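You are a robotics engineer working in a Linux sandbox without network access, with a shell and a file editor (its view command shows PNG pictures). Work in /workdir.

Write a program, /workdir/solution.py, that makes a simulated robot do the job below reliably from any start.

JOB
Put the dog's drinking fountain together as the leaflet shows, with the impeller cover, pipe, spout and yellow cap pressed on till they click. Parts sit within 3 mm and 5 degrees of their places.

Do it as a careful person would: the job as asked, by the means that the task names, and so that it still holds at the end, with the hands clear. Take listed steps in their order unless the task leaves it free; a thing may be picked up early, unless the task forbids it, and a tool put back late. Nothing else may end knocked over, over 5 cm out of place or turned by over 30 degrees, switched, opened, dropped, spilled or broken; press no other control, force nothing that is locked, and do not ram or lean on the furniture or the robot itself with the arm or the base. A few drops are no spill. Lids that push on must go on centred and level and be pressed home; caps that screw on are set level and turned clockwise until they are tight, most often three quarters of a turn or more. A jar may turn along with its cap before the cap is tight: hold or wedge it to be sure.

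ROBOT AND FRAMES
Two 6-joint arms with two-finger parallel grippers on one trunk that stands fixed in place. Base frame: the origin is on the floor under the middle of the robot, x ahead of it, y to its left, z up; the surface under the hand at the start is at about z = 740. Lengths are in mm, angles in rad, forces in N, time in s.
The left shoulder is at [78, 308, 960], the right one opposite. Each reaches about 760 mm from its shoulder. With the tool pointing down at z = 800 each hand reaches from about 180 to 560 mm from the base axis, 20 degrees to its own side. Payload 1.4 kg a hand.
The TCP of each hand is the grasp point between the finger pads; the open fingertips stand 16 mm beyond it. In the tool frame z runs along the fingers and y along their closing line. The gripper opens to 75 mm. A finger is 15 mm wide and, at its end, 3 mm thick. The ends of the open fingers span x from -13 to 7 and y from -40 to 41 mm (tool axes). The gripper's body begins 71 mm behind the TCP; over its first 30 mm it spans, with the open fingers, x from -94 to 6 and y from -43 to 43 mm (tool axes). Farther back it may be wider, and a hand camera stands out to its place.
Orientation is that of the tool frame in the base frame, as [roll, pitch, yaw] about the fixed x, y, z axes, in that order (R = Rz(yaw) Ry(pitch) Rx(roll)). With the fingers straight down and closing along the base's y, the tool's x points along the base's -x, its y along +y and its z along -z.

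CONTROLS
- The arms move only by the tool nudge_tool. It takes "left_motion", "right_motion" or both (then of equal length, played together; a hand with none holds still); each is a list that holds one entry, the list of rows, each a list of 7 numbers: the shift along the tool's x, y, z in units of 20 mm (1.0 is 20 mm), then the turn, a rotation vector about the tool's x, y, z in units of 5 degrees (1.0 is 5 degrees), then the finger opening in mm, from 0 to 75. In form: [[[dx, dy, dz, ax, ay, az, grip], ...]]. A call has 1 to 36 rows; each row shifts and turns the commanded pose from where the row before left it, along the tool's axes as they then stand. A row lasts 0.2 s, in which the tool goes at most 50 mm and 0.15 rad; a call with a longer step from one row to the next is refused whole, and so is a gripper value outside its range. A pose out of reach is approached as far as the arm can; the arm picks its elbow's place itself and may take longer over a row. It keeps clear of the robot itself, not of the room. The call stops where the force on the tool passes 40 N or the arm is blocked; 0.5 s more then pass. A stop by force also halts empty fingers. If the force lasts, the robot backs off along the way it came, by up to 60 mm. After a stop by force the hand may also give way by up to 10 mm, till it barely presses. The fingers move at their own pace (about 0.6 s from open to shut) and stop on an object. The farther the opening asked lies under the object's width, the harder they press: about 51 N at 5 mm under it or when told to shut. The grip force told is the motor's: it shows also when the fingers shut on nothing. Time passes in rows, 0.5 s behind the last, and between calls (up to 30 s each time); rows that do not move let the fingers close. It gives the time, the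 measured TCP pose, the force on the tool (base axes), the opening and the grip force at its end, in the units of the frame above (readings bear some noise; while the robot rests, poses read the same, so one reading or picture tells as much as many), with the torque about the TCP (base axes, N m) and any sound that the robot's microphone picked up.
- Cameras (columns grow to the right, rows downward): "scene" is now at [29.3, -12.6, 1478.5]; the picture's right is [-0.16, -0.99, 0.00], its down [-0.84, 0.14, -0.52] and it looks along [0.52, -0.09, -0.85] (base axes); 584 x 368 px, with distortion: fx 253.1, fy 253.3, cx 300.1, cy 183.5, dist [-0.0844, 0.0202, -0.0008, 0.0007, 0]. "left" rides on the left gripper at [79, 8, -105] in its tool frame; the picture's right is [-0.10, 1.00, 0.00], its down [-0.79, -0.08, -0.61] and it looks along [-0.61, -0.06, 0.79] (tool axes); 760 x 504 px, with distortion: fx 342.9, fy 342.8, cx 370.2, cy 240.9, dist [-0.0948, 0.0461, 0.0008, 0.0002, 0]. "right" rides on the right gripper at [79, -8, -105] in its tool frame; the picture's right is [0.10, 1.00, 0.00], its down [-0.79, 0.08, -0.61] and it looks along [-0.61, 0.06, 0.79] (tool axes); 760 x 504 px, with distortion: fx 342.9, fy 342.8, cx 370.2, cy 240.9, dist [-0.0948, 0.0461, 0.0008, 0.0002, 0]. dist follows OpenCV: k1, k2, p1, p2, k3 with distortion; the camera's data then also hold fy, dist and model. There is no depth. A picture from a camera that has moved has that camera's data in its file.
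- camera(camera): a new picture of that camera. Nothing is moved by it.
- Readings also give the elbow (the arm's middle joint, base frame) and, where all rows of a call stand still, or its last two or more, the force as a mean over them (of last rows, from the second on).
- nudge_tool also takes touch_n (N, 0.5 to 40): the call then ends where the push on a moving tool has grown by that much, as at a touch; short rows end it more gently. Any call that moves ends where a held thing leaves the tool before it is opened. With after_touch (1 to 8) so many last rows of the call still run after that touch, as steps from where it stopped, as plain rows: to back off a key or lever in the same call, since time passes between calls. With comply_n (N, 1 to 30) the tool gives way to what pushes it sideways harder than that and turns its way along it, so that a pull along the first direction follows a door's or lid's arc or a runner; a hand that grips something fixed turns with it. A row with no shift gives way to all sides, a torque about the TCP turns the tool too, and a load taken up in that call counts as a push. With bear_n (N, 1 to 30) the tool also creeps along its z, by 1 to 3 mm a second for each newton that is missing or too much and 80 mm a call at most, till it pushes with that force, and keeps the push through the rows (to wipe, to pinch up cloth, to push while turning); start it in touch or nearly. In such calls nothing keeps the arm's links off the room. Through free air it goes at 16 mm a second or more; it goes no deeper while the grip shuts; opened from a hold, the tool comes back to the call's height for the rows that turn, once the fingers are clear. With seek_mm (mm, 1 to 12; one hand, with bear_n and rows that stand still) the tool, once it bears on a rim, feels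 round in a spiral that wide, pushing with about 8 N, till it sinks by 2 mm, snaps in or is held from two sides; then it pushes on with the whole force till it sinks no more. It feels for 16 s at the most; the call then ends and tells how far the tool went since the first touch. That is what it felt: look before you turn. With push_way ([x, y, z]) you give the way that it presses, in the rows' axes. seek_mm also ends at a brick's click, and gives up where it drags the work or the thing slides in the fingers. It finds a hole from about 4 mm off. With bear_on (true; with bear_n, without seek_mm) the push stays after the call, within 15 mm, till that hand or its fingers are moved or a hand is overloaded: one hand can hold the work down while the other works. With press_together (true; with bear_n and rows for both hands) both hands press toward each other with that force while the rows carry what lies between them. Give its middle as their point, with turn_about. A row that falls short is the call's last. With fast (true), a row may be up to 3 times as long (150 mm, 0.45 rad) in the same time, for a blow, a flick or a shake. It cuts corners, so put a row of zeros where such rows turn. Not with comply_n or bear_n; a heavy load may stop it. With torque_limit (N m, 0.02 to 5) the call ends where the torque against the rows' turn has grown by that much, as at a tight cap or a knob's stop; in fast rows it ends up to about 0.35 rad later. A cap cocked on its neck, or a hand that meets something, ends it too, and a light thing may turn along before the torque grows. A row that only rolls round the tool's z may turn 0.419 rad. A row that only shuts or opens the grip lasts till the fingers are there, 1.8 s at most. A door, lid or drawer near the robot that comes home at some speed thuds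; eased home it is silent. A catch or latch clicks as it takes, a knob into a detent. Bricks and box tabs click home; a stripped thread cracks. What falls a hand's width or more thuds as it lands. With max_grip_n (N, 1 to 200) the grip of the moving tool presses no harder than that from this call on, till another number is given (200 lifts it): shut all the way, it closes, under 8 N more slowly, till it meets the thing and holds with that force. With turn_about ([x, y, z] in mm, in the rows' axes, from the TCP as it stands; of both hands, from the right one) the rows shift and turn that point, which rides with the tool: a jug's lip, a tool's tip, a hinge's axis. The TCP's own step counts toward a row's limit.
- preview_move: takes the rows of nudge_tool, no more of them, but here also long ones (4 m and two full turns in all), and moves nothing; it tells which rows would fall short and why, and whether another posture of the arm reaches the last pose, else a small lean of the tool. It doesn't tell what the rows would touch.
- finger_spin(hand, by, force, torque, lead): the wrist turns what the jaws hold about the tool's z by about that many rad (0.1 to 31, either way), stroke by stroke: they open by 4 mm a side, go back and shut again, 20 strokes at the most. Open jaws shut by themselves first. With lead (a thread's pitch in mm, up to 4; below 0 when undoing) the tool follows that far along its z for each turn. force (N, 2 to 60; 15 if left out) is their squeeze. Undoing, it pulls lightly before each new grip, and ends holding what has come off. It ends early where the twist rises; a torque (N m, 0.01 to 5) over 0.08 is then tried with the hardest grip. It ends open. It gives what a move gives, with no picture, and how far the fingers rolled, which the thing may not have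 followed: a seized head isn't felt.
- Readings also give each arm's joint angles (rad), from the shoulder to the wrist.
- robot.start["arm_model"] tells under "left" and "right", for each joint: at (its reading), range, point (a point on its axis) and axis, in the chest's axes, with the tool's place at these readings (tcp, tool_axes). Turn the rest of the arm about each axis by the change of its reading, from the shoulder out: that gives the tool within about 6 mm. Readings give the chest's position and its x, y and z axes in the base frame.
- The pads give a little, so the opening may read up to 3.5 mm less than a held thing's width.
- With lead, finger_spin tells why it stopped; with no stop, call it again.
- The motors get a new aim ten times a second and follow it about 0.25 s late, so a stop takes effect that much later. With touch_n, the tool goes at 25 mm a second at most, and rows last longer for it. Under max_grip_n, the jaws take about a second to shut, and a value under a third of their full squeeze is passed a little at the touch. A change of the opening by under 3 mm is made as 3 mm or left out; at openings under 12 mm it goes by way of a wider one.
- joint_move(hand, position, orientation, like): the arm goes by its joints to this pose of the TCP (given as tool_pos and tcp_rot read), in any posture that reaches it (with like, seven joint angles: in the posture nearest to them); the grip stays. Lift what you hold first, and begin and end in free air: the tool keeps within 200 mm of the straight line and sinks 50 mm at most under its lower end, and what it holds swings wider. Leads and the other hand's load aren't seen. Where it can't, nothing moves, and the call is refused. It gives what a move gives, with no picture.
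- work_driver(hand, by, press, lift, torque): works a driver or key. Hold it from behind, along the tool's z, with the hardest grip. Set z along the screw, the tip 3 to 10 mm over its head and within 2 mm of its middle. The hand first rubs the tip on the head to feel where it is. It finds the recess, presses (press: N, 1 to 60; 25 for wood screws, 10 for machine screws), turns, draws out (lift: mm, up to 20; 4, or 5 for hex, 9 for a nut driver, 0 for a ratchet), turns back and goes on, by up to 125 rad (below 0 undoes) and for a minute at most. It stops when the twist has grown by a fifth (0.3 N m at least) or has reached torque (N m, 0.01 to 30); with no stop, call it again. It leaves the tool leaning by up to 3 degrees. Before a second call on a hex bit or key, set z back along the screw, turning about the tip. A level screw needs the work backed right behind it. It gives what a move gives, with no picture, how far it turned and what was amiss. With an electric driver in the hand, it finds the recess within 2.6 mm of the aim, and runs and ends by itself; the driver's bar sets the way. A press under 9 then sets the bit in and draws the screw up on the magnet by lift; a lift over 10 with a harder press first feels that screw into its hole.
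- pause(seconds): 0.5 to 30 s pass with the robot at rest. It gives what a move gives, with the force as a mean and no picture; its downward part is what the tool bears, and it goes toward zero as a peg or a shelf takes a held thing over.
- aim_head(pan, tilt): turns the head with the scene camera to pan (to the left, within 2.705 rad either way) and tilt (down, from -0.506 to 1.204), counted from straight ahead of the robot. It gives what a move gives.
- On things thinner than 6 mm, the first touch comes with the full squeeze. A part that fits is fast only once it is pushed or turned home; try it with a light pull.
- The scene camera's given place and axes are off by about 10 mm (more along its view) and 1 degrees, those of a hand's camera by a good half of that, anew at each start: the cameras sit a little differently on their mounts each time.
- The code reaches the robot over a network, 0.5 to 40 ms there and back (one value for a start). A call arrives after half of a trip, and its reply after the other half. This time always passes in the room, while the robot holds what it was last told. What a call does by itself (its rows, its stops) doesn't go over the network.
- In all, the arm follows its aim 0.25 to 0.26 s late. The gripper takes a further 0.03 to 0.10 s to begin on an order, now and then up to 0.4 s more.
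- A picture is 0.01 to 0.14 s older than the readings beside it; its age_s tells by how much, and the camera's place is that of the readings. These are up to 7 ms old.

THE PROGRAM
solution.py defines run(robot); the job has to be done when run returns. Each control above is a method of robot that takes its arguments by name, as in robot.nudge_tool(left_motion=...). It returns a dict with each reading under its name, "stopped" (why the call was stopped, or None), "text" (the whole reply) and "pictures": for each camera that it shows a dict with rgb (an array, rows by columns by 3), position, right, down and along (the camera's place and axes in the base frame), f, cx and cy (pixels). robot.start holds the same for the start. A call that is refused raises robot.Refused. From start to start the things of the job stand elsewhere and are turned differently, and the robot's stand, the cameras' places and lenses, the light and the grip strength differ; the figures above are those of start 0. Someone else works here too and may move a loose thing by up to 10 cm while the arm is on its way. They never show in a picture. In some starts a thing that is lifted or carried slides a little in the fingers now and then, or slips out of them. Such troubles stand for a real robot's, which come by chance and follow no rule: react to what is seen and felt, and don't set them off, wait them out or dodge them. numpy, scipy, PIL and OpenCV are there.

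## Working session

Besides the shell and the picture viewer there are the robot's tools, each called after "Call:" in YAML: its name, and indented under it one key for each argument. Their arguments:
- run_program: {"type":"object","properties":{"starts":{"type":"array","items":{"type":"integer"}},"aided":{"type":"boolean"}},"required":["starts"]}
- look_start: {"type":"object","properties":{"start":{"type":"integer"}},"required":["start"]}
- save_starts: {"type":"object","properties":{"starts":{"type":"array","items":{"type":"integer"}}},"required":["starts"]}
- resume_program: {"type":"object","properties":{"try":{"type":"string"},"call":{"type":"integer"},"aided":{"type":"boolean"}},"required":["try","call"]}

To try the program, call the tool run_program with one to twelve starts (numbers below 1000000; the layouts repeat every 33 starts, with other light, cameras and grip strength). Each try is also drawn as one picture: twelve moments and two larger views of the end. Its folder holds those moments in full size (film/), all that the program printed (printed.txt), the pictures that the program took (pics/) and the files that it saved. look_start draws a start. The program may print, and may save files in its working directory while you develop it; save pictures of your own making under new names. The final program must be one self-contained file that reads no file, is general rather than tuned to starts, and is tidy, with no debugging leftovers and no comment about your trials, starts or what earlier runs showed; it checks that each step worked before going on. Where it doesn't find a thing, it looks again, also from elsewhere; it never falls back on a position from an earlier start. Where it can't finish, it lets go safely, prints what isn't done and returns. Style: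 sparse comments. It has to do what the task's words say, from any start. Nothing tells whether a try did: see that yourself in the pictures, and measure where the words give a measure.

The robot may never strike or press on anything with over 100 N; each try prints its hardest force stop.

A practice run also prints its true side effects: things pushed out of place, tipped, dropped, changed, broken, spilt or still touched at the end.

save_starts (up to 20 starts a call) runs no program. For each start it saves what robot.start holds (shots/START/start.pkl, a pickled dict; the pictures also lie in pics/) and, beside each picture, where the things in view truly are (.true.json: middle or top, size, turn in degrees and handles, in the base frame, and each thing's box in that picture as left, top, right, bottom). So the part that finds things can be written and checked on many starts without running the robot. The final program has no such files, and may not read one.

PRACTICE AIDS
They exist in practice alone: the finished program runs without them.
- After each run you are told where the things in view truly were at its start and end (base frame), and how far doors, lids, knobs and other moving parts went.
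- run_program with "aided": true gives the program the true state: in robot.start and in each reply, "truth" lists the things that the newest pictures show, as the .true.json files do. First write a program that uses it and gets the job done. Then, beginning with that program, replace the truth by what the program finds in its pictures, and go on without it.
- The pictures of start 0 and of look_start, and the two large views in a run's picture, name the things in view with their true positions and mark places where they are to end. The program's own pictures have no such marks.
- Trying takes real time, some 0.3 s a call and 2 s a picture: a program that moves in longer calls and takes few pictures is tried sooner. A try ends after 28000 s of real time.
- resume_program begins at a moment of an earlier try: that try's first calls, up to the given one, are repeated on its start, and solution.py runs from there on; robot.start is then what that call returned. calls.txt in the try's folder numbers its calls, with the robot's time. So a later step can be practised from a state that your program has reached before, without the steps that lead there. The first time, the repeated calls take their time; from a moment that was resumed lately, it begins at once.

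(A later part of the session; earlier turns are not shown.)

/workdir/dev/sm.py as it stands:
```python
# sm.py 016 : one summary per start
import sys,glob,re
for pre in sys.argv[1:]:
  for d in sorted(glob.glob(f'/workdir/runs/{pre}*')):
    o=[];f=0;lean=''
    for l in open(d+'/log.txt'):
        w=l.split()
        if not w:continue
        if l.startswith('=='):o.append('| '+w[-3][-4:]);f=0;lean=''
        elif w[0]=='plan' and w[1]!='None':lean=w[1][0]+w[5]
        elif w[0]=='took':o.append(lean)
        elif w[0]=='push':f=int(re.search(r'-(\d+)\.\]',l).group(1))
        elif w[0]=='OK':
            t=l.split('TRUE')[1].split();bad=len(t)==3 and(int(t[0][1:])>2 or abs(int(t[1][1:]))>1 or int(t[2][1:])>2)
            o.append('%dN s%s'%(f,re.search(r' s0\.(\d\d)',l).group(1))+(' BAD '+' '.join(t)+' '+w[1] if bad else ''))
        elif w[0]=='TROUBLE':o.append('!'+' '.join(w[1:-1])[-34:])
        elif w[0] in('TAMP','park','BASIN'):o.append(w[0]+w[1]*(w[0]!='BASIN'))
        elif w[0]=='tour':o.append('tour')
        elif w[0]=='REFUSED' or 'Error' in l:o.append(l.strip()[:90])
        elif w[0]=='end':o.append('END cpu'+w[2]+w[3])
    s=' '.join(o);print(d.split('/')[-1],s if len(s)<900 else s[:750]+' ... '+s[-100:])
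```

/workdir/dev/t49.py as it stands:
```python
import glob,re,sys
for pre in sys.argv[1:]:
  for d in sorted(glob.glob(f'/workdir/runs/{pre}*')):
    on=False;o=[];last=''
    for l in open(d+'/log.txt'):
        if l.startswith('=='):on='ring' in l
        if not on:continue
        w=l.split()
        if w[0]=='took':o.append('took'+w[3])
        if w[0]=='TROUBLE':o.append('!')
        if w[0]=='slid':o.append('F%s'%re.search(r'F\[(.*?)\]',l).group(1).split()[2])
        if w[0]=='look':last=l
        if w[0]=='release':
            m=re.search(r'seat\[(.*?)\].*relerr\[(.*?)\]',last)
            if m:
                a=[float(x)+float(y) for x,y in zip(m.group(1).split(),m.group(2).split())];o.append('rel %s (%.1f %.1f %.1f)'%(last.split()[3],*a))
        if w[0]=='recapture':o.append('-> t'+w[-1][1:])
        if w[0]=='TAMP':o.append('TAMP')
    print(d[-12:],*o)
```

```bash
cd /workdir && python3 dev/sm.py 023; for d in runs/023_*; do echo $d $(grep -o snap $d/log.txt | wc -l) $(cat $d/printed.txt | head -3); done; python3 dev/t49.py 023
```

```text
023_start157 tour | otor l28 17N s37 | ller l21 12N s58 | over l21 12N s56 | ring r0 r35 0N s76 | pipe l21 7N s72 | late l28 ! pose is now the measured one #202 l35 7N s38 | lter l35 12N s48 | lter l14 12N s77 | dish !it is not where it was #296 tour r28 7N s65 | pout r7 17N s74 | cap r7 17N s70 END cpu98#403
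023_start158 tour | otor r14 17N s53 | ller r7 TAMP#76 12N s82 | over r21 17N s67 | ring r0 0N s88 | pipe r35 17N s75 | late l42 7N s68 | lter l28 12N s58 | lter r35 12N s64 | dish r14 7N s70 | pout r0 17N s76 | cap r0 17N s73 END cpu80#346
023_start159 tour | otor l14 17N s35 | ller l7 TAMP#85 12N s71 | over l7 17N s64 | ring r0 0N s85 | pipe l7 17N s76 | late l14 7N s70 | lter l21 12N s60 | lter l7 12N s64 | dish r0 7N s59 | pout r21 17N s73 | cap r0 17N s59 END cpu78#346
023_start160 tour | otor r14 17N s43 | ller r14 12N s57 | over l42 TAMP#106 12N s62 | ring l21 r35 0N s72 | pipe l28 12N s72 | late l28 7N s71 | lter l21 12N s77 | lter !it is not where it was #271 tour !it is not to be seen #290 tour r49 12N s61 | dish r14 7N s60 | pout r7 17N s63 | cap r7 17N s72 END cpu99#433
023_start161 tour | otor l14 17N s46 | ller r14 12N s56 | over l7 17N s71 | ring r0 0N s85 | pipe l0 17N s66 | late l7 7N s76 | lter l14 12N s70 | lter l30 park#231 r0 12N s73 | dish r7 7N s62 | pout r14 17N s81 | cap r0 12N s65 END cpu85#353
023_start162 tour | otor r14 17N s47 BAD r0 z1 t3 #53 | ller l21 12N s63 | over l21 TAMP#110 17N s62 | ring r0 0N s84 | pipe l28 TAMP#194 17N s67 | late l28 7N s71 | lter r28 12N s63 | lter l14 12N s67 | dish r7 7N s57 | pout r14 17N s79 | cap r7 12N s64 END cpu88#388
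023_start163 tour | otor l14 r14 17N s37 | ller l21 12N s59 | over l35 12N s50 | ring r14 0N s85 | pipe l21 7N s68 | late l28 7N s71 | lter l28 12N s45 | lter l7 12N s63 | dish r14 7N s58 | pout r10 17N s68 | cap r14 17N s72 END cpu127#357
023_start164 tour | otor l28 17N s49 | ller l28 12N s62 | over !the hand does not get to it #86 r0 12N s66 | ring r0 TAMP#142 7N s87 | pipe l28 17N s70 | late l35 7N s79 | lter !it has moved #216 l0 park#232 r7 12N s73 | lter l21 12N s77 | dish r35 7N s70 | pout r21 17N s81 | cap r0 12N s71 END cpu100#395
023_start173 tour | otor r14 17N s42 | ller r14 12N s64 | over r28 17N s66 | ring r0 r7 0N s87 | pipe l35 7N s68 | late l35 7N s70 | lter !it has moved #211 l28 12N s66 | lter r42 12N s61 | dish r14 7N s58 | pout r0 17N s71 | cap r151 park#341 r120 park#360 r75 park#379 r0 17N s64 END cpu145#416
023_start174 tour tour | otor r14 17N s39 | ller l56 park#82 r7 12N s65 | over l21 12N s63 | ring r0 0N s84 | pipe l28 TAMP#200 22N s84 | late l28 7N s72 | lter r21 12N s70 | lter l14 12N s74 | dish r28 ! pose is now the measured one #331 0N s63 | pout r0 17N s72 | cap r0 17N s70 END cpu119#392
023_start175 tour | otor r14 17N s42 | ller !it has moved #56 r14 12N s58 | over r28 12N s62 | ring r14 0N s86 | pipe l42 park#233 r14 BASIN 12N s73 | late l42 7N s44 | lter l35 12N s59 | lter l0 park#425 r7 BASIN 12N s65 | dish r14 7N s51 | pout r14 17N s71 | cap r21 17N s64 END cpu107#551
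023_start188 tour | otor l14 12N s38 | ller l7 12N s82 | over l7 12N s69 | ring r0 r42 TAMP#161 7N s83 | pipe l21 7N s75 | late l14 7N s76 | lter !it has moved #234 l14 12N s69 | lter l7 12N s69 | dish r0 7N s55 | pout r0 TAMP#356 17N s77 | cap r0 17N s69 END cpu88#400
runs/023_start157 4
runs/023_start158 4
runs/023_start159 4
runs/023_start160 4
runs/023_start161 4
runs/023_start162 4
runs/023_start163 4
runs/023_start164 4
runs/023_start173 4
runs/023_start174 4
runs/023_start175 4
runs/023_start188 4
023_start157 tookw48.1 F-0.3 rel w40.0 (-0.9 1.1 21.0) -> t28 tookw55.4 F1. rel w55.4 (1.1 -0.9 22.0) -> t0
023_start158 tookw48.5 F0.4 rel w40.6 (1.0 0.1 23.0) -> t0
023_start159 tookw48.6 F-0.1 rel w42.2 (-0.9 0.1 20.0) -> t0
023_start160 tookw46.3 F3.8 rel w40.1 (2.2 -1.1 21.0) -> t34 tookw52.3 F1. rel w54.7 (-0.8 0.9 22.0) -> t0
023_start161 tookw46.8 F0.1 rel w39.6 (-0.1 -0.9 21.0) -> t0
023_start162 tookw45.8 F-0.7 rel w38.4 (1.1 0.1 21.0) -> t0
023_start163 tookw45.5 F2.1 rel w41.3 (1.1 1.1 24.0) -> t0
023_start164 tookw49.8 F0.9 rel w45.1 (1.0 0.1 21.0) -> t14 TAMP F0.7 -> t0
023_start173 tookw49.6 F0.9 rel w40.6 (-0.9 -0.9 21.0) -> t36 tookw50.7 F0.5 rel w40.0 (0.0 0.1 22.0) -> t0
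023_start174 tookw50.4 F0. rel w40.8 (-1.0 0.1 22.0) -> t0
023_start175 tookw46.8 F-0.3 rel w39.5 (0.0 0.0 23.0) -> t0
023_start188 tookw47.8 F0.9 rel w40.3 (2.1 2.3 23.0) -> t37 tookw50.3 F1.9 rel w55.2 (0.1 1.3 21.0) -> t0 TAMP F1.7 -> t0
```

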